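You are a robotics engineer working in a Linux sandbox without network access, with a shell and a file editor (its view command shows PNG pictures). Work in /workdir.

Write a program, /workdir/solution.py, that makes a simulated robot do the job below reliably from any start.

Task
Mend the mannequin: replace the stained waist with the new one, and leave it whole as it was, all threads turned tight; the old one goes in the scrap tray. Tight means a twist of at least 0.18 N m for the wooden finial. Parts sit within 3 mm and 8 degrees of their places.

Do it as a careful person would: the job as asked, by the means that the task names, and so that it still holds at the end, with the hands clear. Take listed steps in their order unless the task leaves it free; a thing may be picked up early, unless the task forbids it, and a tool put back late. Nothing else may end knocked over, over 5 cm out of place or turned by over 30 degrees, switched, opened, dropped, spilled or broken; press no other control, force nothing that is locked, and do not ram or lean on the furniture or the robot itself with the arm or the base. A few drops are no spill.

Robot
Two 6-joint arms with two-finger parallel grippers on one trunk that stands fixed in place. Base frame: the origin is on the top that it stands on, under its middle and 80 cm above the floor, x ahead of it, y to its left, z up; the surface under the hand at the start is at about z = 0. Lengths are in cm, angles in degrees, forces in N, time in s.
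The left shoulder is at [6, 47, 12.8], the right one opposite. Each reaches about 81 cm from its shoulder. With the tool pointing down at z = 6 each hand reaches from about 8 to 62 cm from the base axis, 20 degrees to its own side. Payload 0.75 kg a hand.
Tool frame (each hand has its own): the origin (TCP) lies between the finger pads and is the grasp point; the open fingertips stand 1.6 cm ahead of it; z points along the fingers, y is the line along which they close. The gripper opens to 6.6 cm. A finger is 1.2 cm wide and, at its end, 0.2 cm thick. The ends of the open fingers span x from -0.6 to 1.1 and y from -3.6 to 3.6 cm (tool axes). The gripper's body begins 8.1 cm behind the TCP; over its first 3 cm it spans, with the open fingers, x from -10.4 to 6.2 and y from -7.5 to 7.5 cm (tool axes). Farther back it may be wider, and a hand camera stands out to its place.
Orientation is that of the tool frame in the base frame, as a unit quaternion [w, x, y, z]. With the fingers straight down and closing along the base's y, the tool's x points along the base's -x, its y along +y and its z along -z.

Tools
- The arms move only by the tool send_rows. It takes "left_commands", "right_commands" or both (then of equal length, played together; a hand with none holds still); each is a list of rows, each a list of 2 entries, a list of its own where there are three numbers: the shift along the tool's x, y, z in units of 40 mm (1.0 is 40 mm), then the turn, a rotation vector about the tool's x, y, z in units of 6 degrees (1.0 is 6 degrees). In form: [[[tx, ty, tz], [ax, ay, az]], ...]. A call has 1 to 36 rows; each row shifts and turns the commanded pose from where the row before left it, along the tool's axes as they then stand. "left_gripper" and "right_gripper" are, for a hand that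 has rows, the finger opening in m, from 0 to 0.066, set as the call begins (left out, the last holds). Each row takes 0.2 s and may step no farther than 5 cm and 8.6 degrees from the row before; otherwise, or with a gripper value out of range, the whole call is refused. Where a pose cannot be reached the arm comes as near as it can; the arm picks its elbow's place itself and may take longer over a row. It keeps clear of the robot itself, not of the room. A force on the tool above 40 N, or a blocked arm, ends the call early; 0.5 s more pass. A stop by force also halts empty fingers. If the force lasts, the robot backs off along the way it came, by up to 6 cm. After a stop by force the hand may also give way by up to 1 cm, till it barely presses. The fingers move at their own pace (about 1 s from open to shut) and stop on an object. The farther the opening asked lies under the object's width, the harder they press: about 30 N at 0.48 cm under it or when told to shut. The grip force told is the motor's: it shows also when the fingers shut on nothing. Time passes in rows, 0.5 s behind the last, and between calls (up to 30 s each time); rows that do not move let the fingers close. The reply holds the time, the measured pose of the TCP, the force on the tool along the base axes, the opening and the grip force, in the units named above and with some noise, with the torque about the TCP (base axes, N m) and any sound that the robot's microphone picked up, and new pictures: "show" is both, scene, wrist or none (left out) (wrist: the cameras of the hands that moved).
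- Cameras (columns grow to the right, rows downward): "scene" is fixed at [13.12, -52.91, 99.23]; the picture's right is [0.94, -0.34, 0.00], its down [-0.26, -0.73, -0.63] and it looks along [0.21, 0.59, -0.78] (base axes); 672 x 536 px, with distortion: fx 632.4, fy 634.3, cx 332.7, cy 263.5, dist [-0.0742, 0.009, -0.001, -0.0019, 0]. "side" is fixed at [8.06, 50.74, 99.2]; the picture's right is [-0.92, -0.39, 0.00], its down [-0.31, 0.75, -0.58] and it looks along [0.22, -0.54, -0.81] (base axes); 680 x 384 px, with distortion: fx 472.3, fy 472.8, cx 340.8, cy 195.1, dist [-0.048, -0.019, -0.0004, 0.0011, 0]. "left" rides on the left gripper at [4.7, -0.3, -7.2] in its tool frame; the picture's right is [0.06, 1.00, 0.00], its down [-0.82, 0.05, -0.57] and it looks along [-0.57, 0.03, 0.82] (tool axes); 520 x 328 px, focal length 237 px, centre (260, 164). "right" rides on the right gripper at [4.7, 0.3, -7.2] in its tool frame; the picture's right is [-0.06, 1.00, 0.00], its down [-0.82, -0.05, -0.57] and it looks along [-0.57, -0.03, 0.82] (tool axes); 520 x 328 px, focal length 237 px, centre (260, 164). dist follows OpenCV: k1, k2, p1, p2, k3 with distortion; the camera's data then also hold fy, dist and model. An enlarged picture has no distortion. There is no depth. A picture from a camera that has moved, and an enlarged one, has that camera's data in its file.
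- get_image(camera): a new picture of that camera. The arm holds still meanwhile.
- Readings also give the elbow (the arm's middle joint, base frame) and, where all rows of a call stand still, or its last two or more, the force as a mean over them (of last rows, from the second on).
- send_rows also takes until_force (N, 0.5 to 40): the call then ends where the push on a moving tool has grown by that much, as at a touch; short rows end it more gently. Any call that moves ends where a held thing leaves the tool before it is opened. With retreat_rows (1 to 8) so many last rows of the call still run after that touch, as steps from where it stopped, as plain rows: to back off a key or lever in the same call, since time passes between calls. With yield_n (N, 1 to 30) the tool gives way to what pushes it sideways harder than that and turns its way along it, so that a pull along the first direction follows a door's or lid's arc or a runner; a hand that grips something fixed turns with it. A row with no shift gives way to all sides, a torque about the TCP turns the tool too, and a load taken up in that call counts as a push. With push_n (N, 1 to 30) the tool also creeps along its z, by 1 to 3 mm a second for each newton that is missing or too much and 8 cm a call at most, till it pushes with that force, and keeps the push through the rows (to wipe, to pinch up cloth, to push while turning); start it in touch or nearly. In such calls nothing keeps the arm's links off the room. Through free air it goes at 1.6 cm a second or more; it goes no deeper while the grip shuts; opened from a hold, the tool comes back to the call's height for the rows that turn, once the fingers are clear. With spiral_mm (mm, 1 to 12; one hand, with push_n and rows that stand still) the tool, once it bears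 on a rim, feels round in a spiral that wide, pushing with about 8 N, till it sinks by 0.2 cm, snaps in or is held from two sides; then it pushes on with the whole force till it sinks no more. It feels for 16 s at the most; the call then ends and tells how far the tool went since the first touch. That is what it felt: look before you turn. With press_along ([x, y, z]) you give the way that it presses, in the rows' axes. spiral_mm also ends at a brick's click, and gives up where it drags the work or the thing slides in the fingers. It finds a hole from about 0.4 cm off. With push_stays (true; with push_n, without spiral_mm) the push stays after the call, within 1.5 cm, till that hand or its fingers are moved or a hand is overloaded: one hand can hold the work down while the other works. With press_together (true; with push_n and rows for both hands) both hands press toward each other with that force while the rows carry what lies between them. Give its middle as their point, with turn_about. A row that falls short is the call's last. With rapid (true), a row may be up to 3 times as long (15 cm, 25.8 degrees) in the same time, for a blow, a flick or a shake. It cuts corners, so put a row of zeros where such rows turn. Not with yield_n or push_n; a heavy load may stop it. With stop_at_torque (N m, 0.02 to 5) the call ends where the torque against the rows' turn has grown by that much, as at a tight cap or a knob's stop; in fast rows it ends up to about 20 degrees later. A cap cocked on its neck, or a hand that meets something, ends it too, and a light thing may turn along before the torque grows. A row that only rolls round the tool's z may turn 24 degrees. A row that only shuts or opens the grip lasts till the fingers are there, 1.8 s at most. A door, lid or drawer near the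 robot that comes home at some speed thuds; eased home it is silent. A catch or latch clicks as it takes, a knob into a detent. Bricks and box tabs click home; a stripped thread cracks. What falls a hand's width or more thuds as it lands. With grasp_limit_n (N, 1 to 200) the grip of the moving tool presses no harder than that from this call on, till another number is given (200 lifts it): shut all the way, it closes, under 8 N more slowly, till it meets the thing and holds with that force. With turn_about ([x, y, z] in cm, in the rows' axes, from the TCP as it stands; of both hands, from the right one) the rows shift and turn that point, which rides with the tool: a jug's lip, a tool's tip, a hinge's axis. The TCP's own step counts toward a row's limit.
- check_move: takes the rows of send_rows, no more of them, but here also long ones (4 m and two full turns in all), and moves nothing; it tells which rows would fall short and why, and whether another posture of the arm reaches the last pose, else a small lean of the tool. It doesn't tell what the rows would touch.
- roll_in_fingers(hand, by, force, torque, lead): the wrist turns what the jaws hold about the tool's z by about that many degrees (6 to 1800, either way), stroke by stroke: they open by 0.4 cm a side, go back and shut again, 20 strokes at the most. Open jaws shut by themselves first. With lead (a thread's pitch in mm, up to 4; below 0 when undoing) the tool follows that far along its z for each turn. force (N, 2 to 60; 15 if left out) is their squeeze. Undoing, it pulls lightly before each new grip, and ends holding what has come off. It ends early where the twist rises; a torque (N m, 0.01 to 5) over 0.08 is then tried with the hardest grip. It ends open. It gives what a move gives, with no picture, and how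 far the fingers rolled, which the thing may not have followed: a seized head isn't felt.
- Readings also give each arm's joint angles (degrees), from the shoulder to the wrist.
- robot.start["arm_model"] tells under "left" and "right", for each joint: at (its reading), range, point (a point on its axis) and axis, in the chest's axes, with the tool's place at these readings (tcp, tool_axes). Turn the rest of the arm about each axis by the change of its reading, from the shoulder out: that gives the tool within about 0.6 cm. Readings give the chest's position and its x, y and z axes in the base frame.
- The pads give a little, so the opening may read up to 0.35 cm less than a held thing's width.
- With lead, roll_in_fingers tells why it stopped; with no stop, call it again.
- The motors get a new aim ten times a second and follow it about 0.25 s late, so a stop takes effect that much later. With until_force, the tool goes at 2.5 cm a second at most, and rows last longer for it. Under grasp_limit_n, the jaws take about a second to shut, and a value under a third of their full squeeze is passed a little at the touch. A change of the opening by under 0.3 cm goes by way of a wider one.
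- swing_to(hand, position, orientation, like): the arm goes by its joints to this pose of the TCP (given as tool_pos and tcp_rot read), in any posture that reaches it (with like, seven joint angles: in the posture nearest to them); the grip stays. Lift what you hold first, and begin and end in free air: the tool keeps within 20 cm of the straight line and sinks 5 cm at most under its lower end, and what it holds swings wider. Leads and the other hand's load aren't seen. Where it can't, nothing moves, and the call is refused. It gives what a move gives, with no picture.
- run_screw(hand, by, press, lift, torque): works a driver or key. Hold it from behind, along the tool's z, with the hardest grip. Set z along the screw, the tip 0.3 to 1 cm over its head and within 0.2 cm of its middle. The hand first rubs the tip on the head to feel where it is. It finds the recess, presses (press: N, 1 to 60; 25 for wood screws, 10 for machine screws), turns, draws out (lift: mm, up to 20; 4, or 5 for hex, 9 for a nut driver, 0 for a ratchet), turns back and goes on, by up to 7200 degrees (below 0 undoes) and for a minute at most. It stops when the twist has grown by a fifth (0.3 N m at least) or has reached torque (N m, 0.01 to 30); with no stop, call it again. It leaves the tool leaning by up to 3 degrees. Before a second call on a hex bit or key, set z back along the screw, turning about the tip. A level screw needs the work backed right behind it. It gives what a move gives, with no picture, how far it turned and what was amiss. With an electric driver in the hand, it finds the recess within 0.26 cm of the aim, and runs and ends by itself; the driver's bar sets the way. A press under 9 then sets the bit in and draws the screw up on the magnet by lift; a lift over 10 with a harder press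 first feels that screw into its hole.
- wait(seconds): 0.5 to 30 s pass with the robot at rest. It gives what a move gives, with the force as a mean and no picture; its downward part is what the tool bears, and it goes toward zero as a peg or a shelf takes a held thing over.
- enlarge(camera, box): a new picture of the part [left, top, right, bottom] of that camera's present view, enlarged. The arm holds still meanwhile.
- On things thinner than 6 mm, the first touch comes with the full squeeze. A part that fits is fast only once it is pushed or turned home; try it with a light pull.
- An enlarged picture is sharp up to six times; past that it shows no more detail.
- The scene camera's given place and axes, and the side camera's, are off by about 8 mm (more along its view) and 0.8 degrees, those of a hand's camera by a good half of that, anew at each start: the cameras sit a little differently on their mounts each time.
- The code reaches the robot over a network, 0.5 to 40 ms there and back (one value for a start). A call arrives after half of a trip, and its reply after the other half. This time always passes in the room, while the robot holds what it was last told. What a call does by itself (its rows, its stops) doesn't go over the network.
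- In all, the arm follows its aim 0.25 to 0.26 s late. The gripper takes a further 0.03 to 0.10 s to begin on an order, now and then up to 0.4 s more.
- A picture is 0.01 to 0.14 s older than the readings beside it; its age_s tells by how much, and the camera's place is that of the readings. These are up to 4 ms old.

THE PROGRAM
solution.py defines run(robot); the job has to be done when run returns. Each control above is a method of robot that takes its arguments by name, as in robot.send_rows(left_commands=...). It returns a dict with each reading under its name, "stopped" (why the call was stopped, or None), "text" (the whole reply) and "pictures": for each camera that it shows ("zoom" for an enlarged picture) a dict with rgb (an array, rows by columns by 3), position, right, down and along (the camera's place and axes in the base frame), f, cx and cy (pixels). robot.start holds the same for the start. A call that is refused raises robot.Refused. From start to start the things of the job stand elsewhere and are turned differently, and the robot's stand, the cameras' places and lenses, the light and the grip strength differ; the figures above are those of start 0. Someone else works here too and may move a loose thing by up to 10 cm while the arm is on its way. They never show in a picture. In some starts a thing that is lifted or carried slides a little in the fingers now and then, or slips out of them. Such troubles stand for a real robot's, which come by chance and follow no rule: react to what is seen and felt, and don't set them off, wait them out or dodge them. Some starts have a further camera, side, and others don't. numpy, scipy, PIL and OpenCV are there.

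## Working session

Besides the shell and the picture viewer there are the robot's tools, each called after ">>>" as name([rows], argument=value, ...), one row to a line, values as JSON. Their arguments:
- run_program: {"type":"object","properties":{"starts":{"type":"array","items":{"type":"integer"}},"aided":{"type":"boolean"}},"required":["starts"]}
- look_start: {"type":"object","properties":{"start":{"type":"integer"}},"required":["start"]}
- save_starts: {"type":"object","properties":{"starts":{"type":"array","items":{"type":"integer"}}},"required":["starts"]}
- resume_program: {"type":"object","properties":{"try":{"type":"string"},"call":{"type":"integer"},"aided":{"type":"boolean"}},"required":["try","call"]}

Start 0 reads:
t: 0.0
left_tool_pos: [30.08, 47.03, 32.5]
left_tcp_rot: [-0.005, 0.001, 1.0, 0.001]
left_contact_force: [-0.4, 0.5, 0.4]
left_ft_torque: [-0.01, 0.02, -0.01]
left_grip_width: 6.6
left_gripper_force: 0.1
left_joint angles: [0.0, -19.1, 0.0, 90.9, -0.1, 108.9, -0.2]
left_elbow: [1.8, 46.99, 43.09]
right_tool_pos: [30.06, -47.05, 32.48]
right_tcp_rot: [-0.006, -0.001, 1.0, -0.001]
right_contact_force: [0.1, 0.2, 0.2]
right_ft_torque: [0.01, -0.01, 0.0]
right_grip_width: 6.6
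right_gripper_force: 0.2
right_joint angles: [-0.1, -19.1, 0.0, 90.9, -0.1, 108.9, -0.2]
right_elbow: [1.78, -47.01, 43.1]
chest position: [-0.0, -0.01, 12.8]
chest axes: [[1.0, 0.0, 0.0], [0.0, 1.0, 0.0], [0.0, 0.0, 1.0]]
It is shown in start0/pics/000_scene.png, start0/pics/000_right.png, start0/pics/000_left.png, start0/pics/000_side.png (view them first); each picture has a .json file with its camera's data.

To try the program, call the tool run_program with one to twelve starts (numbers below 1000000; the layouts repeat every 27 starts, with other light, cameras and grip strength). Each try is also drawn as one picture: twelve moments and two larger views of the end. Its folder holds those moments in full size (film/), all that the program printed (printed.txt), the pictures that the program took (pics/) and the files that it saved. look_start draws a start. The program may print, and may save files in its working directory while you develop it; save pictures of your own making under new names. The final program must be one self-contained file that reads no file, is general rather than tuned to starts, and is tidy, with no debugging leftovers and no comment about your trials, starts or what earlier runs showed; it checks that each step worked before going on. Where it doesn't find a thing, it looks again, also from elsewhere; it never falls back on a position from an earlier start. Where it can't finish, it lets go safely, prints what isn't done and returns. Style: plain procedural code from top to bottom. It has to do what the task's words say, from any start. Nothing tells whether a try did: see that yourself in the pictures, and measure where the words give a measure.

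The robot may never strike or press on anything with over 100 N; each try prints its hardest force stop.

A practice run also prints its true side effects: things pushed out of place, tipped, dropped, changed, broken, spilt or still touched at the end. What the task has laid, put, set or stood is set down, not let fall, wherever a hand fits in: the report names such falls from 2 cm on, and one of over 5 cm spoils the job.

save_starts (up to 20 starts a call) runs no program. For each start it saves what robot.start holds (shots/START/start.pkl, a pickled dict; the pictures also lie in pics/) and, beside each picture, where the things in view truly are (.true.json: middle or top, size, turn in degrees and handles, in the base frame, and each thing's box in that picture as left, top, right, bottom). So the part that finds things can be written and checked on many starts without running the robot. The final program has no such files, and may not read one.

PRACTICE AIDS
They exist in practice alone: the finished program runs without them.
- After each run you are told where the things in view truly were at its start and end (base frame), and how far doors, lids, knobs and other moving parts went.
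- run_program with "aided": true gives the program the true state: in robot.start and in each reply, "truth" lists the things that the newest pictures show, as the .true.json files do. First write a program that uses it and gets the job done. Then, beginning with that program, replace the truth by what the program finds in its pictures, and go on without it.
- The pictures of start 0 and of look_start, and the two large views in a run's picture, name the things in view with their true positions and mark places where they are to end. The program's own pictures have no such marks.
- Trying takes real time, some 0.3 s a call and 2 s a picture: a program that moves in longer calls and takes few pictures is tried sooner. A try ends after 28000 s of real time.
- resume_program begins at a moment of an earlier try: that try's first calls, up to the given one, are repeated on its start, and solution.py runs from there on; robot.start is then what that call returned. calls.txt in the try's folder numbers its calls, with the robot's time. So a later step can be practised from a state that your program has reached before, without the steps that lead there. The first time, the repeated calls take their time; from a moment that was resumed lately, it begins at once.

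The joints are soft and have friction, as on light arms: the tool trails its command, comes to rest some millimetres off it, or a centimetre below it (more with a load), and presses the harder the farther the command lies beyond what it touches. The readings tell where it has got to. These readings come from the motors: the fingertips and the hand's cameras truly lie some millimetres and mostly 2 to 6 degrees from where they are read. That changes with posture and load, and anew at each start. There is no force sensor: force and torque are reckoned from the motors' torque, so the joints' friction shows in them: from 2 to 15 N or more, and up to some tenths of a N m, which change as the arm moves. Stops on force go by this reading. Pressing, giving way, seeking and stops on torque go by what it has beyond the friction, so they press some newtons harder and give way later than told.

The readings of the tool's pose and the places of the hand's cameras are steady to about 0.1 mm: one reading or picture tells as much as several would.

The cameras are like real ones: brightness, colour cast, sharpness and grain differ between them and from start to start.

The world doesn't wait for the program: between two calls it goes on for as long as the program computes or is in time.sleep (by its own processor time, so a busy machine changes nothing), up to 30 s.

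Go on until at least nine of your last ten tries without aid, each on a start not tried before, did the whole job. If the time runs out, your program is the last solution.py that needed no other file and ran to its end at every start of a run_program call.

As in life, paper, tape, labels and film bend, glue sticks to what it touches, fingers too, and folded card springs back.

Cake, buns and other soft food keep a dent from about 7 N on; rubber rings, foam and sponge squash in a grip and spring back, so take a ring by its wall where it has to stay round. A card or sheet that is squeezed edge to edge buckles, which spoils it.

```bash
cd /workdir; ls -laR . | head -60; cat start0/pics/*.json; nproc; free -g; python3 -V
```

```text
.:
total 16
drwxr-xr-x  4 agent agent 4096 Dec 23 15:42 .
drwxr-xr-x 22 root  root  4096 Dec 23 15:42 ..
drwxr-xr-x  2 agent agent 4096 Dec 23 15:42 pics
drwxr-xr-x  3 agent agent 4096 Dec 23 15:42 start0

./pics:
total 8
drwxr-xr-x 2 agent agent 4096 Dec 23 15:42 .
drwxr-xr-x 4 agent agent 4096 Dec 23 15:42 ..

./start0:
total 12
drwxr-xr-x 3 agent agent 4096 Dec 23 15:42 .
drwxr-xr-x 4 agent agent 4096 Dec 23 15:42 ..
drwxr-xr-x 2 agent agent 4096 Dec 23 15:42 pics

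./start0/pics:
total 1472
drwxr-xr-x 2 agent agent   4096 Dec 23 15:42 .
drwxr-xr-x 3 agent agent   4096 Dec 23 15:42 ..
-rw-r--r-- 1 agent agent    193 Jan  1  1970 000_left.json
-rw-r--r-- 1 agent agent 237931 Jan  1  1970 000_left.png
-rw-r--r-- 1 agent agent    197 Jan  1  1970 000_right.json
-rw-r--r-- 1 agent agent 245789 Jan  1  1970 000_right.png
-rw-r--r-- 1 agent agent    271 Jan  1  1970 000_scene.json
-rw-r--r-- 1 agent agent 524504 Jan  1  1970 000_scene.png
-rw-r--r-- 1 agent agent    271 Jan  1  1970 000_side.json
-rw-r--r-- 1 agent agent 462120 Jan  1  1970 000_side.png
{"position": [25.53, 46.77, 39.78], "right": [-0.0589, 0.9982, 0.003], "down": [0.8224, 0.0469, 0.567], "along": [0.5658, 0.0359, -0.8237], "f": 236.7, "cx": 260.0, "cy": 164.0, "age_s": 0.035}{"position": [25.41, -46.81, 39.57], "right": [0.0574, 0.9984, -0.0012], "down": [0.8237, -0.0466, 0.5651], "along": [0.5641, -0.0333, -0.825], "f": 236.7, "cx": 260.0, "cy": 164.0, "age_s": 0.034}{"position": [13.12, -52.91, 99.23], "right": [0.9408, -0.339, 0.0], "down": [-0.2644, -0.7338, -0.6258], "along": [0.2121, 0.5887, -0.78], "f": 632.4, "cx": 332.7, "cy": 263.5, "fy": 634.3, "dist": [-0.0742, 0.009, -0.001, -0.0019, 0], "model": "radial", "age_s": 0.036}{"position": [8.06, 50.74, 99.2], "right": [-0.9228, -0.3853, 0.0], "down": [-0.3136, 0.7511, -0.5809], "along": [0.2238, -0.5361, -0.814], "f": 472.3, "cx": 340.8, "cy": 195.1, "fy": 472.8, "dist": [-0.048, -0.019, -0.0004, 0.0011, 0], "model": "radial", "age_s": 0.018}2
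               total        used        free      shared  buff/cache   available
Mem:               3           0           3           0           0           3
Swap:              0           0           0
Python 3.13.15
```

View /workdir/start0/pics/000_scene.png

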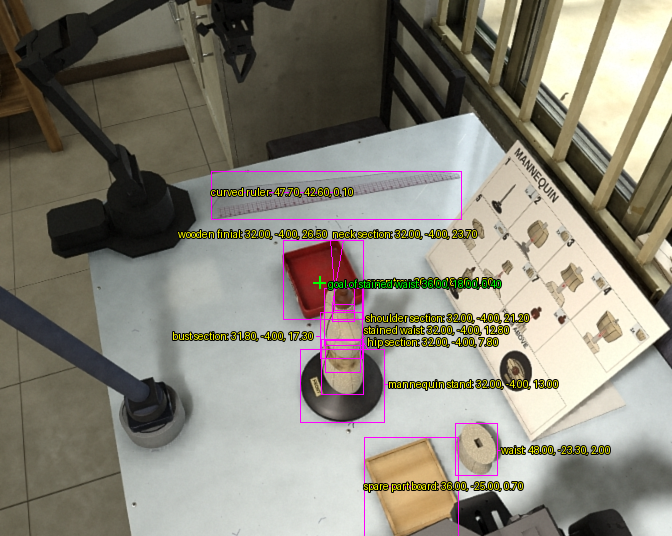

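View /workdir/start0/pics/000_side.png

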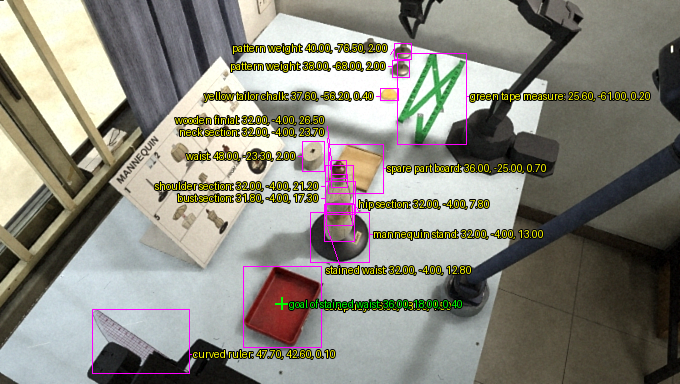

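View /workdir/start0/pics/000_left.png

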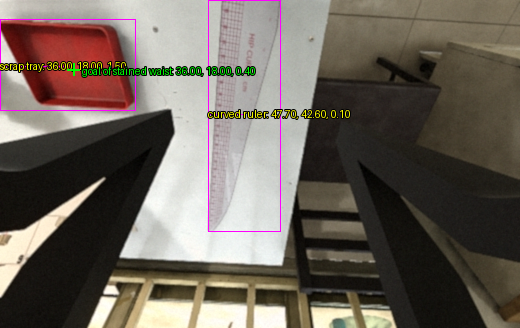

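View /workdir/start0/pics/000_right.png

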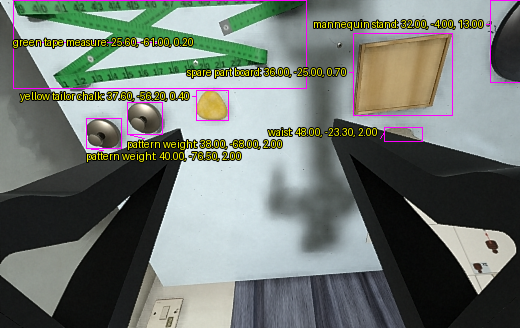

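>>> save_starts(starts=[0,1,2,3,4,5,6,7,8,9,10,11,12,13])

```text
shots/0: start.pkl, pics/000_scene.true.json, pics/000_right.true.json, pics/000_left.true.json, pics/000_side.true.json
shots/1: start.pkl, pics/000_scene.true.json, pics/000_right.true.json, pics/000_left.true.json, pics/000_side.true.json
shots/2: start.pkl, pics/000_scene.true.json, pics/000_right.true.json, pics/000_left.true.json, pics/000_side.true.json
shots/3: start.pkl, pics/000_scene.true.json, pics/000_right.true.json, pics/000_left.true.json, pics/000_side.true.json
shots/4: start.pkl, pics/000_scene.true.json, pics/000_right.true.json, pics/000_left.true.json, pics/000_side.true.json
shots/5: start.pkl, pics/000_scene.true.json, pics/000_right.true.json, pics/000_left.true.json, pics/000_side.true.json
shots/6: start.pkl, pics/000_scene.true.json, pics/000_right.true.json, pics/000_left.true.json, pics/000_side.true.json
shots/7: start.pkl, pics/000_scene.true.json, pics/000_right.true.json, pics/000_left.true.json, pics/000_side.true.json
shots/8: start.pkl, pics/000_scene.true.json, pics/000_right.true.json, pics/000_left.true.json, pics/000_side.true.json
shots/9: start.pkl, pics/000_scene.true.json, pics/000_right.true.json, pics/000_left.true.json, pics/000_side.true.json
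shots/10: start.pkl, pics/000_scene.true.json, pics/000_right.true.json, pics/000_left.true.json, pics/000_side.true.json
shots/11: start.pkl, pics/000_scene.true.json, pics/000_right.true.json, pics/000_left.true.json, pics/000_side.true.json
shots/12: start.pkl, pics/000_scene.true.json, pics/000_right.true.json, pics/000_left.true.json, pics/000_side.true.json
shots/13: start.pkl, pics/000_scene.true.json, pics/000_right.true.json, pics/000_left.true.json, pics/000_side.true.json
```

>>> save_starts(starts=[14,15,16,17,18,19,20,21,22,23,24,25,26,27,28])

```text
shots/14: start.pkl, pics/000_scene.true.json, pics/000_right.true.json, pics/000_left.true.json, pics/000_side.true.json
shots/15: start.pkl, pics/000_scene.true.json, pics/000_right.true.json, pics/000_left.true.json, pics/000_side.true.json
shots/16: start.pkl, pics/000_scene.true.json, pics/000_right.true.json, pics/000_left.true.json, pics/000_side.true.json
shots/17: start.pkl, pics/000_scene.true.json, pics/000_right.true.json, pics/000_left.true.json, pics/000_side.true.json
shots/18: start.pkl, pics/000_scene.true.json, pics/000_right.true.json, pics/000_left.true.json, pics/000_side.true.json
shots/19: start.pkl, pics/000_scene.true.json, pics/000_right.true.json, pics/000_left.true.json, pics/000_side.true.json
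shots/20: start.pkl, pics/000_scene.true.json, pics/000_right.true.json, pics/000_left.true.json, pics/000_side.true.json
shots/21: start.pkl, pics/000_scene.true.json, pics/000_right.true.json, pics/000_left.true.json, pics/000_side.true.json
shots/22: start.pkl, pics/000_scene.true.json, pics/000_right.true.json, pics/000_left.true.json, pics/000_side.true.json
shots/23: start.pkl, pics/000_scene.true.json, pics/000_right.true.json, pics/000_left.true.json, pics/000_side.true.json
shots/24: start.pkl, pics/000_scene.true.json, pics/000_right.true.json, pics/000_left.true.json, pics/000_side.true.json
shots/25: start.pkl, pics/000_scene.true.json, pics/000_right.true.json, pics/000_left.true.json, pics/000_side.true.json
shots/26: start.pkl, pics/000_scene.true.json, pics/000_right.true.json, pics/000_left.true.json, pics/000_side.true.json
shots/27: start.pkl, pics/000_scene.true.json, pics/000_right.true.json, pics/000_left.true.json, pics/000_side.true.json
shots/28: start.pkl, pics/000_scene.true.json, pics/000_right.true.json, pics/000_left.true.json, pics/000_side.true.json
```

```bash
cd /workdir; cat shots/0/pics/000_scene.true.json; echo; python3 -c "
import pickle
s=pickle.load(open('shots/0/start.pkl','rb'))
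for k,v in s.items():
    if k=='pictures':
        for c,p in v.items(): print(c,{a:(b if a!='rgb' else b.shape) for a,b in p.items()})
    else: print(k,repr(v))
"; ls shots/*/pics | grep side.png | wc -l; pip list 2>/dev/null
```

```text
{"time_s": 0.0, "things": [{"name": "mannequin stand", "centre": [32.0, -4.0, 13.0], "size": [14.4, 14.4, 26.0], "yaw": -90.0, "tilt": 0, "foot_top_z": [0.0, 26.1], "box": [300, 349, 384, 422]}, {"name": "hip section", "centre": [32.0, -4.0, 7.8], "size": [9.6, 6.6, 6.0], "yaw": -90.0, "tilt": 0, "foot_top_z": [4.8, 10.8], "box": [321, 339, 363, 394]}, {"name": "waist", "centre": [48.0, -23.3, 2.0], "size": [7.6, 5.4, 4.0], "yaw": 91.0, "tilt": 0, "foot_top_z": [0.0, 4.0], "box": [455, 423, 497, 475]}, {"name": "bust section", "centre": [31.8, -4.0, 17.3], "size": [9.0, 5.6, 5.0], "yaw": -90.0, "tilt": 0, "foot_top_z": [14.8, 19.8], "box": [320, 312, 362, 358]}, {"name": "shoulder section", "centre": [32.0, -4.0, 21.2], "size": [10.4, 4.8, 2.8], "yaw": -90.0, "tilt": 0, "foot_top_z": [19.8, 22.6], "box": [324, 288, 362, 345]}, {"name": "neck section", "centre": [32.0, -4.0, 23.7], "size": [3.6, 3.2, 2.2], "yaw": -90.0, "tilt": 0, "foot_top_z": [22.6, 24.8], "box": [332, 304, 354, 321]}, {"name": "wooden finial", "centre": [32.0, -4.0, 26.5], "size": [2.9, 2.9, 3.4], "yaw": -90.0, "tilt": 0, "foot_top_z": [24.8, 28.2], "box": [334, 285, 354, 310]}, {"name": "stained waist", "centre": [32.0, -4.0, 12.8], "size": [7.6, 5.4, 4.0], "yaw": -90.0, "tilt": 0, "foot_top_z": [10.8, 14.8], "box": [325, 340, 360, 372]}, {"name": "scrap tray", "top": [36.0, 18.0, 0.4], "size": [14.0, 11.0], "yaw": -90.0}, {"name": "yellow tailor chalk", "centre": [37.6, -56.2, 0.4], "size": [5.3, 5.5, 0.8], "yaw": -70.0, "tilt": 0, "foot_top_z": [0.0, 0.8]}, {"name":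 "green tape measure", "centre": [25.6, -61.0, 0.2], "corners": [[31.2, -79.0, 1.0], [31.6, -45.8, 0.9], [22.4, -39.9, 1.4], [19.4, -79.3, 1.0]], "top_z": 2.0, "own_corners": [[21.7, -54.7, 0.0], [27.1, -51.8, 0.0], [25.3, -52.3, 0.0], [19.9, -55.3, 0.0]], "lies_open": 0.97}, {"name": "curved ruler", "centre": [47.7, 42.6, 0.1], "size": [8.2, 56.0, 0.2], "yaw": -97.0, "tilt": 0, "foot_top_z": [0.0, 0.2], "box": [211, 171, 461, 219]}, {"name": "pattern weight", "centre": [38.0, -68.0, 2.0], "size": [5.6, 5.6, 3.9], "yaw": -90.0, "tilt": 0, "foot_top_z": [0.0, 3.9]}, {"name": "spare part board", "centre": [36.0, -25.0, 0.7], "size": [13.0, 11.0, 1.3], "yaw": -90.0, "tilt": 0, "foot_top_z": [0.0, 1.3], "box": [364, 437, 458, 540]}, {"name": "scrap tray", "centre": [36.0, 18.0, 1.5], "size": [15.0, 12.0, 3.0], "yaw": -90.0, "tilt": 0, "foot_top_z": [0.0, 3.0], "box": [283, 240, 363, 319]}, {"name": "pattern weight", "centre": [40.0, -76.5, 2.0], "size": [5.6, 5.6, 3.9], "yaw": -90.0, "tilt": 0, "foot_top_z": [0.0, 3.9]}]}
stopped None
text 't: 0.0\nleft_tool_pos: [30.08, 47.03, 32.5]\nleft_tcp_rot: [-0.005, 0.001, 1.0, 0.001]\nleft_contact_force: [-0.4, 0.5, 0.4]\nleft_ft_torque: [-0.01, 0.02, -0.01]\nleft_grip_width: 6.6\nleft_gripper_force: 0.1\nleft_joint angles: [0.0, -19.1, 0.0, 90.9, -0.1, 108.9, -0.2]\nleft_elbow: [1.8, 46.99, 43.09]\nright_tool_pos: [30.06, -47.05, 32.48]\nright_tcp_rot: [-0.006, -0.001, 1.0, -0.001]\nright_contact_force: [0.1, 0.2, 0.2]\nright_ft_torque: [0.01, -0.01, 0.0]\nright_grip_width: 6.6\nright_gripper_force: 0.2\nright_joint angles: [-0.1, -19.1, 0.0, 90.9, -0.1, 108.9, -0.2]\nright_elbow: [1.78, -47.01, 43.1]\nchest position: [-0.0, -0.01, 12.8]\nchest axes: [[1.0, 0.0, 0.0], [0.0, 1.0, 0.0], [0.0, 0.0, 1.0]]'
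t 0.0
left_tool_pos [30.08, 47.03, 32.5]
left_tcp_rot [-0.005, 0.001, 1.0, 0.001]
left_contact_force [-0.4, 0.5, 0.4]
left_ft_torque [-0.01, 0.02, -0.01]
left_grip_width 6.6
left_gripper_force 0.1
left_joint angles [0.0, -19.1, 0.0, 90.9, -0.1, 108.9, -0.2]
left_elbow [1.8, 46.99, 43.09]
right_tool_pos [30.06, -47.05, 32.48]
right_tcp_rot [-0.006, -0.001, 1.0, -0.001]
right_contact_force [0.1, 0.2, 0.2]
right_ft_torque [0.01, -0.01, 0.0]
right_grip_width 6.6
right_gripper_force 0.2
right_joint angles [-0.1, -19.1, 0.0, 90.9, -0.1, 108.9, -0.2]
right_elbow [1.78, -47.01, 43.1]
chest position [-0.0, -0.01, 12.8]
chest axes [[1.0, 0.0, 0.0], [0.0, 1.0, 0.0], [0.0, 0.0, 1.0]]
scene {'position': array([ 13.12, -52.91,  99.23]), 'right': array([ 0.9408, -0.339 ,  0.    ]), 'down': array([-0.2644, -0.7338, -0.6258]), 'along': array([ 0.2121,  0.5887, -0.78  ]), 'f': 632.4, 'cx': 332.7, 'cy': 263.5, 'fy': 634.3, 'dist': array([-0.0742,  0.009 , -0.001 , -0.0019,  0.    ]), 'model': 'radial', 'age_s': 0.036, 'rgb': (536, 672, 3)}
right {'position': array([ 25.41, -46.81,  39.57]), 'right': array([ 0.0574,  0.9984, -0.0012]), 'down': array([ 0.8237, -0.0466,  0.5651]), 'along': array([ 0.5641, -0.0333, -0.825 ]), 'f': 236.7, 'cx': 260.0, 'cy': 164.0, 'age_s': 0.034, 'rgb': (328, 520, 3)}
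left {'position': array([25.53, 46.77, 39.78]), 'right': array([-0.0589,  0.9982,  0.003 ]), 'down': array([0.8224, 0.0469, 0.567 ]), 'along': array([ 0.5658,  0.0359, -0.8237]), 'f': 236.7, 'cx': 260.0, 'cy': 164.0, 'age_s': 0.035, 'rgb': (328, 520, 3)}
side {'position': array([ 8.06, 50.74, 99.2 ]), 'right': array([-0.9228, -0.3853,  0.    ]), 'down': array([-0.3136,  0.7511, -0.5809]), 'along': array([ 0.2238, -0.5361, -0.814 ]), 'f': 472.3, 'cx': 340.8, 'cy': 195.1, 'fy': 472.8, 'dist': array([-0.048 , -0.019 , -0.0004,  0.0011,  0.    ]), 'model': 'radial', 'age_s': 0.018, 'rgb': (384, 680, 3)}
arm_model {'left': {'at': [0.0, -19.1, 0.0, 90.89, -0.11, 108.87, -0.19], 'range': [[-175.0, 175.0], [-104.0, 70.0], [0.0, 0.0], [2.0, 178.0], [-175.0, 175.0], [-105.0, 126.0], [-175.0, 175.0]], 'point': [[6.0, 47.0, -4.8], [6.0, 47.0, 0.0], [6.0, 47.0, 0.0], [1.81, 47.0, 30.3], [20.81, 47.0, 36.55], [30.31, 47.0, 39.67], [30.19, 47.02, 29.2]], 'axis': [[0.0, 0.0, -1.0], [0.0001, 1.0, 0.0], [0.0, 0.0, 0.0], [0.0001, 1.0, 0.0], [-0.9499, 0.0, -0.3125], [-0.0005, 1.0, 0.0018], [0.0115, -0.0018, 0.9999]], 'slides': [False, False, False, False, False, False, False], 'tcp': [30.09, 47.03, 19.7], 'tool_axes': [[-0.9999, 0.002, 0.0107], [0.002, 1.0, 0.0018], [-0.0107, 0.0018, -0.9999]]}, 'right': {'at': [-0.06, -19.08, 0.0, 90.93, -0.08, 108.95, -0.18], 'range': [[-175.0, 175.0], [-104.0, 70.0], [0.0, 0.0], [2.0, 178.0], [-175.0, 175.0], [-105.0, 126.0], [-175.0, 175.0]], 'point': [[6.0, -47.0, -4.8], [6.0, -47.0, 0.0], [6.0, -47.0, 0.0], [1.82, -47.0, 30.3], [20.82, -47.02, 36.53], [30.33, -47.02, 39.65], [30.18, -47.04, 29.18]], 'axis': [[0.0, 0.0, 1.0], [0.001, 1.0, 0.0], [0.0, 0.0, 0.0], [0.001, 1.0, 0.0], [0.9502, -0.001, 0.3116], [0.0015, 1.0, -0.0013], [-0.0138, -0.0013, -0.9999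]], 'slides': [False, False, False, False, False, False, False], 'tcp': [30.06, -47.05, 19.68], 'tool_axes': [[-0.9999, -0.0009, 0.013], [-0.0009, 1.0, -0.0013], [-0.013, -0.0013, -0.9999]]}}
29
```

```bash
cd /workdir; python3 -c "
import pickle,json,glob
for i in range(29):
    T={}
    for c in ['scene','side','left','right']:
        for t in json.load(open(f'shots/{i}/pics/000_{c}.true.json'))['things']:
            if 'centre' in t: T.setdefault(t['name'],t)
    s=pickle.load(open(f'shots/{i}/start.pkl','rb'))
    print(i,list(s['pictures']),s['left_tool_pos'],s['right_tool_pos'],s['chest position'], s['pictures']['scene']['position'], s['pictures']['scene']['rgb'].shape)
    for n in ['mannequin stand','hip section','stained waist','bust section','shoulder section','neck section','wooden finial','waist','spare part board','scrap tray']:
        t=T.get(n)
        if i<4 or n in['mannequin stand','waist','spare part board','scrap tray']: print('   ',n,t and (t['centre'],t['size'],t['yaw'],t['tilt']))
    print('    other:',[(n,T[n]['centre'][:2]) for n in T if n not in ['mannequin stand','hip section','stained waist','bust section','shoulder section','neck section','wooden finial','waist','spare part board','scrap tray']])
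"; python3 -c "
import numpy,scipy,cv2,PIL;print(numpy.__version__,scipy.__version__,cv2.__version__,PIL.__version__)
import matplotlib"
```

```text
0 ['scene', 'right', 'left', 'side'] [30.08, 47.03, 32.5] [30.06, -47.05, 32.48] [-0.0, -0.01, 12.8] [ 13.12 -52.91  99.23] (536, 672, 3)
    mannequin stand ([32.0, -4.0, 13.0], [14.4, 14.4, 26.0], -90.0, 0)
    hip section ([32.0, -4.0, 7.8], [9.6, 6.6, 6.0], -90.0, 0)
    stained waist ([32.0, -4.0, 12.8], [7.6, 5.4, 4.0], -90.0, 0)
    bust section ([31.8, -4.0, 17.3], [9.0, 5.6, 5.0], -90.0, 0)
    shoulder section ([32.0, -4.0, 21.2], [10.4, 4.8, 2.8], -90.0, 0)
    neck section ([32.0, -4.0, 23.7], [3.6, 3.2, 2.2], -90.0, 0)
    wooden finial ([32.0, -4.0, 26.5], [2.9, 2.9, 3.4], -90.0, 0)
    waist ([48.0, -23.3, 2.0], [7.6, 5.4, 4.0], 91.0, 0)
    spare part board ([36.0, -25.0, 0.7], [13.0, 11.0, 1.3], -90.0, 0)
    scrap tray ([36.0, 18.0, 1.5], [15.0, 12.0, 3.0], -90.0, 0)
    other: [('yellow tailor chalk', [37.6, -56.2]), ('green tape measure', [25.6, -61.0]), ('curved ruler', [47.7, 42.6]), ('pattern weight', [38.0, -68.0])]
1 ['scene', 'right', 'left', 'side'] [30.07, 47.05, 32.52] [30.07, -47.05, 32.53] [-0.01, 0.01, 12.81] [-23.18 -47.37  87.24] (536, 672, 3)
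    mannequin stand ([20.9, -5.8, 13.0], [14.4, 14.4, 26.0], -63.0, 0)
    hip section ([20.9, -5.8, 7.8], [9.6, 6.6, 6.0], -63.0, 0)
    stained waist ([20.9, -5.8, 12.8], [7.6, 5.4, 4.0], -63.0, 0)
    bust section ([20.7, -5.9, 17.3], [9.0, 5.6, 5.0], -63.0, 0)
    shoulder section ([20.9, -5.8, 21.2], [10.4, 4.8, 2.8], -63.0, 0)
    neck section ([20.9, -5.8, 23.7], [3.6, 3.2, 2.2], -63.0, 0)
    wooden finial ([20.9, -5.8, 26.5], [2.9, 2.9, 3.4], -63.0, 0)
    waist ([39.3, -7.9, 2.0], [7.6, 5.4, 4.0], -3.0, 0)
    spare part board ([36.0, -25.0, 0.7], [13.0, 11.0, 1.3], -90.0, 0)
    scrap tray ([36.0, 18.0, 1.5], [15.0, 12.0, 3.0], -90.0, 0)
    other: [('yellow tailor chalk', [37.6, -56.2]), ('green tape measure', [25.6, -61.0]), ('curved ruler', [47.7, 42.6]), ('pattern weight', [38.0, -68.0])]
2 ['scene', 'right', 'left', 'side'] [30.08, 46.98, 32.51] [30.06, -46.95, 32.5] [-0.01, 0.01, 12.78] [  6.73 -55.24  95.46] (536, 672, 3)
    mannequin stand ([32.0, -4.0, 13.0], [14.4, 14.4, 26.0], -90.0, 0)
    hip section ([32.0, -4.0, 7.8], [9.6, 6.6, 6.0], -90.0, 0)
    stained waist ([32.0, -4.0, 12.8], [7.6, 5.4, 4.0], -90.0, 0)
    bust section ([31.8, -4.0, 17.3], [9.0, 5.6, 5.0], -90.0, 0)
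    shoulder section ([32.0, -4.0, 21.2], [10.4, 4.8, 2.8], -90.0, 0)
    neck section ([32.0, -4.0, 23.7], [3.6, 3.2, 2.2], -90.0, 0)
    wooden finial ([32.0, -4.0, 26.5], [2.9, 2.9, 3.4], -90.0, 0)
    waist ([41.2, -15.3, 2.0], [7.6, 5.4, 4.0], -168.0, 0)
    spare part board ([36.0, -25.0, 0.7], [13.0, 11.0, 1.3], -90.0, 0)
    scrap tray ([36.0, 18.0, 1.5], [15.0, 12.0, 3.0], -90.0, 0)
    other: [('yellow tailor chalk', [37.6, -56.2]), ('green tape measure', [25.6, -61.0]), ('curved ruler', [47.7, 42.6]), ('pattern weight', [38.0, -68.0])]
3 ['scene', 'right', 'left', 'side'] [30.06, 46.97, 32.48] [30.07, -46.99, 32.5] [-0.01, 0.02, 12.8] [ 5.62 56.56 96.31] (536, 672, 3)
    mannequin stand ([20.8, -7.8, 13.0], [14.4, 14.4, 26.0], -77.0, 0)
    hip section ([20.8, -7.8, 7.8], [9.6, 6.6, 6.0], -77.0, 0)
    stained waist ([20.8, -7.8, 12.8], [7.6, 5.4, 4.0], -77.0, 0)
    bust section ([20.6, -7.9, 17.3], [9.0, 5.6, 5.0], -77.0, 0)
    shoulder section ([20.8, -7.8, 21.2], [10.4, 4.8, 2.8], -77.0, 0)
    neck section ([20.8, -7.8, 23.7], [3.6, 3.2, 2.2], -77.0, 0)
    wooden finial ([20.8, -7.8, 26.5], [2.9, 2.9, 3.4], -77.0, 0)
    waist ([39.0, -1.2, 2.0], [7.6, 5.4, 4.0], -108.0, 0)
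    spare part board ([36.6, -25.5, 0.7], [13.0, 11.0, 1.3], -90.0, 0)
    scrap tray ([34.4, 17.7, 1.5], [15.0, 12.0, 3.0], -91.0, 0)
    other: [('yellow tailor chalk', [37.6, -56.2]), ('green tape measure', [25.6, -61.0]), ('curved ruler', [47.7, 42.6]), ('pattern weight', [38.0, -68.0])]
4 ['scene', 'right', 'left', 'side'] [31.7, 27.39, 39.53] [30.06, -47.03, 32.52] [-0.01, -0.0, 12.8] [ -0.3  -59.02  98.23] (536, 672, 3)
    mannequin stand ([21.6, 6.8, 13.0], [14.4, 14.4, 26.0], -82.0, 0)
    waist ([39.9, 12.0, 2.0], [7.6, 5.4, 4.0], 174.0, 0)
    spare part board None
    scrap tray ([36.0, 28.0, 1.5], [15.0, 12.0, 3.0], -90.0, 0)
    other: [('green tape measure', [25.6, -51.0]), ('yellow tailor chalk', [37.6, -46.2]), ('pattern weight', [38.0, -58.0])]
5 ['scene', 'right', 'left', 'side'] [30.06, 47.03, 32.51] [30.06, -46.96, 32.55] [-0.0, -0.01, 12.81] [-22.38 -59.09  70.97] (536, 672, 3)
    mannequin stand ([32.0, 1.0, 13.0], [14.4, 14.4, 26.0], -90.0, 0)
    waist ([48.8, -14.9, 2.0], [7.6, 5.4, 4.0], 21.0, 0)
    spare part board ([36.0, -20.0, 0.7], [13.0, 11.0, 1.3], -90.0, 0)
    scrap tray ([36.0, 23.0, 1.5], [15.0, 12.0, 3.0], -90.0, 0)
    other: [('yellow tailor chalk', [37.6, -51.2]), ('green tape measure', [25.6, -56.0]), ('curved ruler', [47.7, 47.6]), ('pattern weight', [38.0, -63.0])]
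6 ['scene', 'right', 'left', 'side'] [30.07, 46.95, 32.49] [30.04, -47.0, 32.53] [0.0, -0.0, 12.81] [-24.97 -51.17  82.52] (536, 672, 3)
    mannequin stand ([32.0, -4.0, 13.0], [14.4, 14.4, 26.0], -90.0, 0)
    waist ([21.6, -17.3, 2.0], [7.6, 5.4, 4.0], 165.0, 0)
    spare part board ([36.0, -25.0, 0.7], [13.0, 11.0, 1.3], -90.0, 0)
    scrap tray ([36.0, 18.0, 1.5], [15.0, 12.0, 3.0], -90.0, 0)
    other: [('yellow tailor chalk', [37.6, -56.2]), ('green tape measure', [25.6, -61.0]), ('curved ruler', [47.7, 42.6]), ('pattern weight', [38.0, -68.0])]
7 ['scene', 'right', 'left', 'side'] [30.05, 47.01, 32.5] [30.07, -46.94, 32.5] [-0.01, 0.0, 12.79] [  2.79 -60.56  91.33] (536, 672, 3)
    mannequin stand ([32.0, 1.0, 13.0], [14.4, 14.4, 26.0], -90.0, 0)
    waist ([23.4, -12.1, 2.0], [7.6, 5.4, 4.0], -10.0, 0)
    spare part board ([36.7, -19.1, 0.7], [13.0, 11.0, 1.3], -91.0, 0)
    scrap tray ([36.0, 23.0, 1.5], [15.0, 12.0, 3.0], -90.0, 0)
    other: [('yellow tailor chalk', [37.6, -51.2]), ('green tape measure', [25.6, -56.0]), ('curved ruler', [47.7, 47.6]), ('pattern weight', [38.0, -63.0])]
8 ['scene', 'right', 'left', 'side'] [30.06, 47.05, 32.46] [30.07, -46.99, 32.48] [0.0, 0.0, 12.8] [-27.68 -54.3   73.7 ] (536, 672, 3)
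    mannequin stand ([28.2, -4.5, 13.0], [14.4, 14.4, 26.0], -87.0, 0)
    waist ([25.9, -21.4, 2.0], [7.6, 5.4, 4.0], 102.0, 0)
    spare part board ([36.0, -25.0, 0.7], [13.0, 11.0, 1.3], -90.0, 0)
    scrap tray ([36.0, 18.0, 1.5], [15.0, 12.0, 3.0], -90.0, 0)
    other: [('yellow tailor chalk', [37.6, -56.2]), ('curved ruler', [47.7, 42.6]), ('green tape measure', [25.6, -61.0]), ('pattern weight', [38.0, -68.0])]
9 ['scene', 'right', 'left', 'side'] [30.07, 47.02, 32.49] [30.08, -47.0, 32.5] [0.01, 0.01, 12.8] [ 8.99 54.23 98.53] (536, 672, 3)
    mannequin stand ([22.2, -4.6, 13.0], [14.4, 14.4, 26.0], -95.0, 0)
    waist ([37.1, -12.0, 2.0], [7.6, 5.4, 4.0], -84.0, 0)
    spare part board ([35.5, -24.8, 0.7], [13.0, 11.0, 1.3], -83.0, 0)
    scrap tray ([34.9, 17.4, 1.5], [15.0, 12.0, 3.0], -90.0, 0)
    other: [('yellow tailor chalk', [37.6, -56.2]), ('green tape measure', [25.6, -61.0]), ('curved ruler', [47.7, 42.6]), ('pattern weight', [38.0, -68.0])]
10 ['scene', 'right', 'left', 'side'] [30.08, 47.04, 32.52] [30.06, -46.94, 32.52] [0.01, 0.0, 12.8] [ -6.8  -56.07  88.2 ] (536, 672, 3)
    mannequin stand ([31.4, 5.6, 13.0], [14.4, 14.4, 26.0], -87.0, 0)
    waist ([34.8, -17.3, 2.9], [7.6, 5.4, 4.0], 79.0, 0)
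    spare part board None
    scrap tray ([36.0, 28.0, 1.5], [15.0, 12.0, 3.0], -90.0, 0)
    other: [('green tape measure', [25.6, -51.0]), ('yellow tailor chalk', [37.6, -46.2]), ('pattern weight', [38.0, -58.0]), ('curved ruler', [47.7, 52.6])]
11 ['scene', 'right', 'left', 'side'] [30.08, 46.95, 32.54] [30.08, -47.07, 32.52] [-0.0, -0.01, 12.82] [-23.74  54.73  79.81] (536, 672, 3)
    mannequin stand ([22.0, 4.3, 13.0], [14.4, 14.4, 26.0], -63.0, 0)
    waist ([41.0, 3.6, 2.0], [7.6, 5.4, 4.0], -61.0, 0)
    spare part board ([35.2, -19.6, 0.7], [13.0, 11.0, 1.3], -88.0, 0)
    scrap tray ([36.0, 23.0, 1.5], [15.0, 12.0, 3.0], -90.0, 0)
    other: [('yellow tailor chalk', [37.6, -51.2]), ('green tape measure', [25.6, -56.0]), ('curved ruler', [47.7, 47.6]), ('pattern weight', [38.0, -63.0])]
12 ['scene', 'right', 'left', 'side'] [30.05, 47.01, 32.53] [30.06, -47.04, 32.54] [-0.0, -0.01, 12.81] [42.16 75.07 76.95] (536, 672, 3)
    mannequin stand ([29.7, 0.3, 13.0], [14.4, 14.4, 26.0], -90.0, 0)
    waist ([21.9, -20.7, 2.0], [7.6, 5.4, 4.0], -78.0, 0)
    spare part board ([37.2, -18.8, 0.7], [13.0, 11.0, 1.3], -88.0, 0)
    scrap tray ([36.0, 23.0, 1.5], [15.0, 12.0, 3.0], -90.0, 0)
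    other: [('yellow tailor chalk', [37.6, -51.2]), ('green tape measure', [25.6, -56.0]), ('curved ruler', [47.7, 47.6]), ('pattern weight', [38.0, -63.0])]
13 ['scene', 'right', 'left', 'side'] [30.09, 47.01, 32.54] [30.08, -47.02, 32.49] [-0.01, -0.01, 12.79] [-17.25 -57.72  82.05] (536, 672, 3)
    mannequin stand ([21.8, 9.5, 13.0], [14.4, 14.4, 26.0], -92.0, 0)
    waist ([45.3, -11.1, 2.0], [7.6, 5.4, 4.0], 136.0, 0)
    spare part board None
    scrap tray ([36.0, 28.0, 1.5], [15.0, 12.0, 3.0], -90.0, 0)
    other: [('green tape measure', [25.6, -51.0]), ('yellow tailor chalk', [37.6, -46.2]), ('pattern weight', [38.0, -58.0]), ('curved ruler', [47.7, 52.6])]
14 ['scene', 'right', 'left', 'side'] [30.09, 47.0, 32.5] [30.07, -46.99, 32.53] [-0.01, 0.01, 12.79] [-19.4  -55.2   78.09] (536, 672, 3)
    mannequin stand ([32.0, -4.0, 13.0], [14.4, 14.4, 26.0], -90.0, 0)
    waist ([31.3, -15.0, 2.0], [7.6, 5.4, 4.0], 0.0, 0)
    spare part board ([36.2, -24.8, 0.7], [13.0, 11.0, 1.3], -92.0, 0)
    scrap tray ([35.3, 17.9, 1.5], [15.0, 12.0, 3.0], -91.0, 0)
    other: [('yellow tailor chalk', [37.6, -56.2]), ('curved ruler', [47.7, 42.6]), ('green tape measure', [25.6, -61.0]), ('pattern weight', [38.0, -68.0])]
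15 ['scene', 'right', 'left', 'side'] [30.07, 46.98, 32.49] [30.06, -47.0, 32.48] [-0.0, -0.0, 12.81] [ -5.12 -44.05 100.37] (536, 672, 3)
    mannequin stand ([22.3, -2.5, 13.0], [14.4, 14.4, 26.0], -94.0, 0)
    waist ([37.1, -7.7, 2.0], [7.6, 5.4, 4.0], -66.0, 0)
    spare part board ([36.5, -24.8, 0.7], [13.0, 11.0, 1.3], -87.0, 0)
    scrap tray ([36.0, 18.0, 1.5], [15.0, 12.0, 3.0], -90.0, 0)
    other: [('yellow tailor chalk', [37.6, -56.2]), ('green tape measure', [25.6, -61.0]), ('curved ruler', [47.7, 42.6]), ('pattern weight', [38.0, -68.0])]
16 ['scene', 'right', 'left', 'side'] [30.06, 47.02, 32.48] [30.08, -46.98, 32.48] [0.0, 0.0, 12.81] [ -8.64 -60.27  85.07] (536, 672, 3)
    mannequin stand ([29.3, -4.2, 13.0], [14.4, 14.4, 26.0], -93.0, 0)
    waist ([21.9, -19.3, 2.0], [7.6, 5.4, 4.0], -68.0, 0)
    spare part board ([36.4, -24.8, 0.7], [13.0, 11.0, 1.3], -91.0, 0)
    scrap tray ([36.0, 18.0, 1.5], [15.0, 12.0, 3.0], -90.0, 0)
    other: [('yellow tailor chalk', [37.6, -56.2]), ('curved ruler', [47.7, 42.6]), ('green tape measure', [25.6, -61.0]), ('pattern weight', [38.0, -68.0])]
17 ['scene', 'right', 'left', 'side'] [30.06, 46.97, 32.51] [30.08, -46.95, 32.5] [-0.01, -0.01, 12.8] [-24.44 -54.31  74.32] (536, 672, 3)
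    mannequin stand ([32.0, -4.0, 13.0], [14.4, 14.4, 26.0], -90.0, 0)
    waist ([38.9, -22.5, 2.9], [7.6, 5.4, 4.0], -67.0, 0)
    spare part board ([37.1, -24.4, 0.7], [13.0, 11.0, 1.3], -89.0, 0)
    scrap tray ([36.9, 17.9, 1.5], [15.0, 12.0, 3.0], -89.0, 0)
    other: [('yellow tailor chalk', [37.6, -56.2]), ('green tape measure', [25.6, -61.0]), ('curved ruler', [47.7, 42.6]), ('pattern weight', [38.0, -68.0])]
18 ['scene', 'right', 'left', 'side'] [30.04, 47.06, 32.51] [30.04, -47.01, 32.53] [0.01, -0.0, 12.8] [-11.88 -60.98  83.36] (536, 672, 3)
    mannequin stand ([21.2, 5.1, 13.0], [14.4, 14.4, 26.0], -82.0, 0)
    waist ([45.5, -7.0, 2.0], [7.6, 5.4, 4.0], 38.0, 0)
    spare part board ([35.1, -21.0, 0.7], [13.0, 11.0, 1.3], -88.0, 0)
    scrap tray ([36.0, 23.0, 1.5], [15.0, 12.0, 3.0], -90.0, 0)
    other: [('yellow tailor chalk', [37.6, -51.2]), ('green tape measure', [25.6, -56.0]), ('curved ruler', [47.7, 47.6]), ('pattern weight', [38.0, -63.0])]
19 ['scene', 'right', 'left', 'side'] [30.08, 46.97, 32.45] [30.05, -46.98, 32.47] [0.0, -0.0, 12.81] [  2.88 -58.42  93.46] (536, 672, 3)
    mannequin stand ([21.3, -6.9, 13.0], [14.4, 14.4, 26.0], -109.0, 0)
    waist ([49.2, -7.5, 2.0], [7.6, 5.4, 4.0], 119.0, 0)
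    spare part board ([36.0, -25.0, 0.7], [13.0, 11.0, 1.3], -90.0, 0)
    scrap tray ([36.0, 18.0, 1.5], [15.0, 12.0, 3.0], -90.0, 0)
    other: [('yellow tailor chalk', [37.6, -56.2]), ('green tape measure', [25.6, -61.0]), ('curved ruler', [47.7, 42.6]), ('pattern weight', [38.0, -68.0])]
20 ['scene', 'right', 'left', 'side'] [30.04, 46.99, 32.47] [30.06, -47.03, 32.49] [0.02, 0.01, 12.8] [-27.7  -62.21 121.18] (536, 672, 3)
    mannequin stand ([32.0, -4.0, 13.0], [14.4, 14.4, 26.0], -90.0, 0)
    waist ([25.8, -17.3, 2.0], [7.6, 5.4, 4.0], -113.0, 0)
    spare part board ([36.6, -24.6, 0.7], [13.0, 11.0, 1.3], -88.0, 0)
    scrap tray ([36.0, 18.0, 1.5], [15.0, 12.0, 3.0], -90.0, 0)
    other: [('yellow tailor chalk', [37.6, -56.2]), ('curved ruler', [47.7, 42.6]), ('green tape measure', [25.6, -61.0]), ('pattern weight', [38.0, -68.0])]
21 ['scene', 'right', 'left', 'side'] [30.09, 46.97, 32.54] [30.06, -47.04, 32.54] [0.01, 0.0, 12.81] [-24.81  70.14 117.58] (536, 672, 3)
    mannequin stand ([32.0, -4.0, 13.0], [14.4, 14.4, 26.0], -90.0, 0)
    waist ([25.5, -21.0, 2.0], [7.6, 5.4, 4.0], 56.0, 0)
    spare part board ([35.3, -25.3, 0.7], [13.0, 11.0, 1.3], -99.0, 0)
    scrap tray ([36.0, 18.0, 1.5], [15.0, 12.0, 3.0], -90.0, 0)
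    other: [('yellow tailor chalk', [37.6, -56.2]), ('curved ruler', [47.7, 42.6]), ('green tape measure', [25.6, -61.0]), ('pattern weight', [38.0, -68.0])]
22 ['scene', 'right', 'left', 'side'] [30.06, 46.98, 32.48] [30.09, -47.04, 32.55] [-0.0, -0.01, 12.8] [-18.8  -49.08  88.18] (536, 672, 3)
    mannequin stand ([24.4, -3.6, 13.0], [14.4, 14.4, 26.0], -92.0, 0)
    waist ([39.2, -5.3, 2.0], [7.6, 5.4, 4.0], -90.0, 0)
    spare part board ([35.8, -24.4, 0.7], [13.0, 11.0, 1.3], -81.0, 0)
    scrap tray ([36.0, 18.0, 1.5], [15.0, 12.0, 3.0], -90.0, 0)
    other: [('yellow tailor chalk', [37.6, -56.2]), ('green tape measure', [25.6, -61.0]), ('curved ruler', [47.7, 42.6]), ('pattern weight', [38.0, -68.0])]
23 ['scene', 'right', 'left', 'side'] [30.06, 47.02, 32.52] [30.1, -47.01, 32.5] [-0.0, -0.03, 12.78] [ -6.14 -62.59  84.42] (536, 672, 3)
    mannequin stand ([32.0, 1.0, 13.0], [14.4, 14.4, 26.0], -90.0, 0)
    waist ([22.0, -17.0, 2.0], [7.6, 5.4, 4.0], 168.0, 0)
    spare part board ([37.2, -19.1, 0.7], [13.0, 11.0, 1.3], -89.0, 0)
    scrap tray ([36.0, 23.0, 1.5], [15.0, 12.0, 3.0], -90.0, 0)
    other: [('yellow tailor chalk', [37.6, -51.2]), ('green tape measure', [25.6, -56.0]), ('curved ruler', [47.7, 47.6]), ('pattern weight', [38.0, -63.0])]
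24 ['scene', 'right', 'left', 'side'] [30.08, 46.99, 32.49] [30.09, -47.01, 32.56] [0.02, -0.0, 12.82] [-33.33 -73.99 109.51] (536, 672, 3)
    mannequin stand ([32.0, -4.0, 13.0], [14.4, 14.4, 26.0], -90.0, 0)
    waist ([22.9, -17.3, 2.0], [7.6, 5.4, 4.0], -161.0, 0)
    spare part board ([36.0, -25.0, 0.7], [13.0, 11.0, 1.3], -90.0, 0)
    scrap tray ([36.0, 18.0, 1.5], [15.0, 12.0, 3.0], -90.0, 0)
    other: [('yellow tailor chalk', [37.6, -56.2]), ('green tape measure', [25.6, -61.0]), ('curved ruler', [47.7, 42.6]), ('pattern weight', [38.0, -68.0])]
25 ['scene', 'right', 'left', 'side'] [30.05, 47.03, 32.53] [30.07, -46.96, 32.5] [-0.01, -0.0, 12.81] [-12.13 -42.6   97.72] (536, 672, 3)
    mannequin stand ([22.7, 7.8, 13.0], [14.4, 14.4, 26.0], -90.0, 0)
    waist ([46.8, -3.6, 2.0], [7.6, 5.4, 4.0], 168.0, 0)
    spare part board None
    scrap tray ([36.0, 28.0, 1.5], [15.0, 12.0, 3.0], -90.0, 0)
    other: [('green tape measure', [25.6, -51.0]), ('yellow tailor chalk', [37.6, -46.2]), ('pattern weight', [38.0, -58.0]), ('curved ruler', [47.7, 52.6])]
26 ['scene', 'right', 'left', 'side'] [30.05, 47.04, 32.46] [30.1, -47.0, 32.51] [-0.02, -0.0, 12.81] [  9.38 -53.44  98.77] (536, 672, 3)
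    mannequin stand ([23.9, 3.7, 13.0], [14.4, 14.4, 26.0], -92.0, 0)
    waist ([38.8, 8.6, 2.0], [7.6, 5.4, 4.0], -68.0, 0)
    spare part board None
    scrap tray ([36.0, 28.0, 1.5], [15.0, 12.0, 3.0], -90.0, 0)
    other: [('green tape measure', [25.6, -51.0]), ('yellow tailor chalk', [37.6, -46.2]), ('pattern weight', [38.0, -58.0]), ('curved ruler', [47.7, 52.6])]
27 ['scene', 'right', 'left', 'side'] [30.11, 47.01, 32.51] [30.07, -47.04, 32.5] [-0.01, 0.0, 12.78] [  6.11 -51.46  98.1 ] (536, 672, 3)
    mannequin stand ([32.0, -4.0, 13.0], [14.4, 14.4, 26.0], -90.0, 0)
    waist ([48.0, -23.3, 2.0], [7.6, 5.4, 4.0], 91.0, 0)
    spare part board ([36.0, -25.0, 0.7], [13.0, 11.0, 1.3], -90.0, 0)
    scrap tray ([36.0, 18.0, 1.5], [15.0, 12.0, 3.0], -90.0, 0)
    other: [('yellow tailor chalk', [37.6, -56.2]), ('green tape measure', [25.6, -61.0]), ('curved ruler', [47.7, 42.6]), ('pattern weight', [38.0, -68.0])]
28 ['scene', 'right', 'left', 'side'] [30.05, 47.08, 32.53] [30.07, -47.03, 32.51] [0.0, 0.01, 12.82] [ -2.32 -57.94  91.5 ] (536, 672, 3)
    mannequin stand ([20.9, -5.8, 13.0], [14.4, 14.4, 26.0], -63.0, 0)
    waist ([39.3, -7.9, 2.0], [7.6, 5.4, 4.0], -3.0, 0)
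    spare part board ([36.0, -25.0, 0.7], [13.0, 11.0, 1.3], -90.0, 0)
    scrap tray ([36.0, 18.0, 1.5], [15.0, 12.0, 3.0], -90.0, 0)
    other: [('yellow tailor chalk', [37.6, -56.2]), ('green tape measure', [25.6, -61.0]), ('curved ruler', [47.7, 42.6]), ('pattern weight', [38.0, -68.0])]
2.3.5 1.16.1 4.12.0 12.3.0Traceback (most recent call last):
  File "<string>", line 3, in <module>
    import matplotlib
ModuleNotFoundError: No module named 'matplotlib'
```

```bash
cd /workdir; mkdir -p v; python3 -c "
import pickle,numpy as np,cv2
for k in range(3):
    ims=[]
    for i in range(k*9,k*9+9):
        s=pickle.load(open(f'shots/{i}/start.pkl','rb'))
        im=s['pictures']['scene']['rgb'][:,:,::-1].copy()
        im=cv2.resize(im,(672,536))
        cv2.putText(im,str(i),(10,30),0,1,(0,255,255),2)
        ims.append(im)
    cv2.imwrite(f'v/m{k}.png',np.vstack([np.hstack(ims[j*3:j*3+3]) for j in range(3)]))
"
```

```text
(no output)
```

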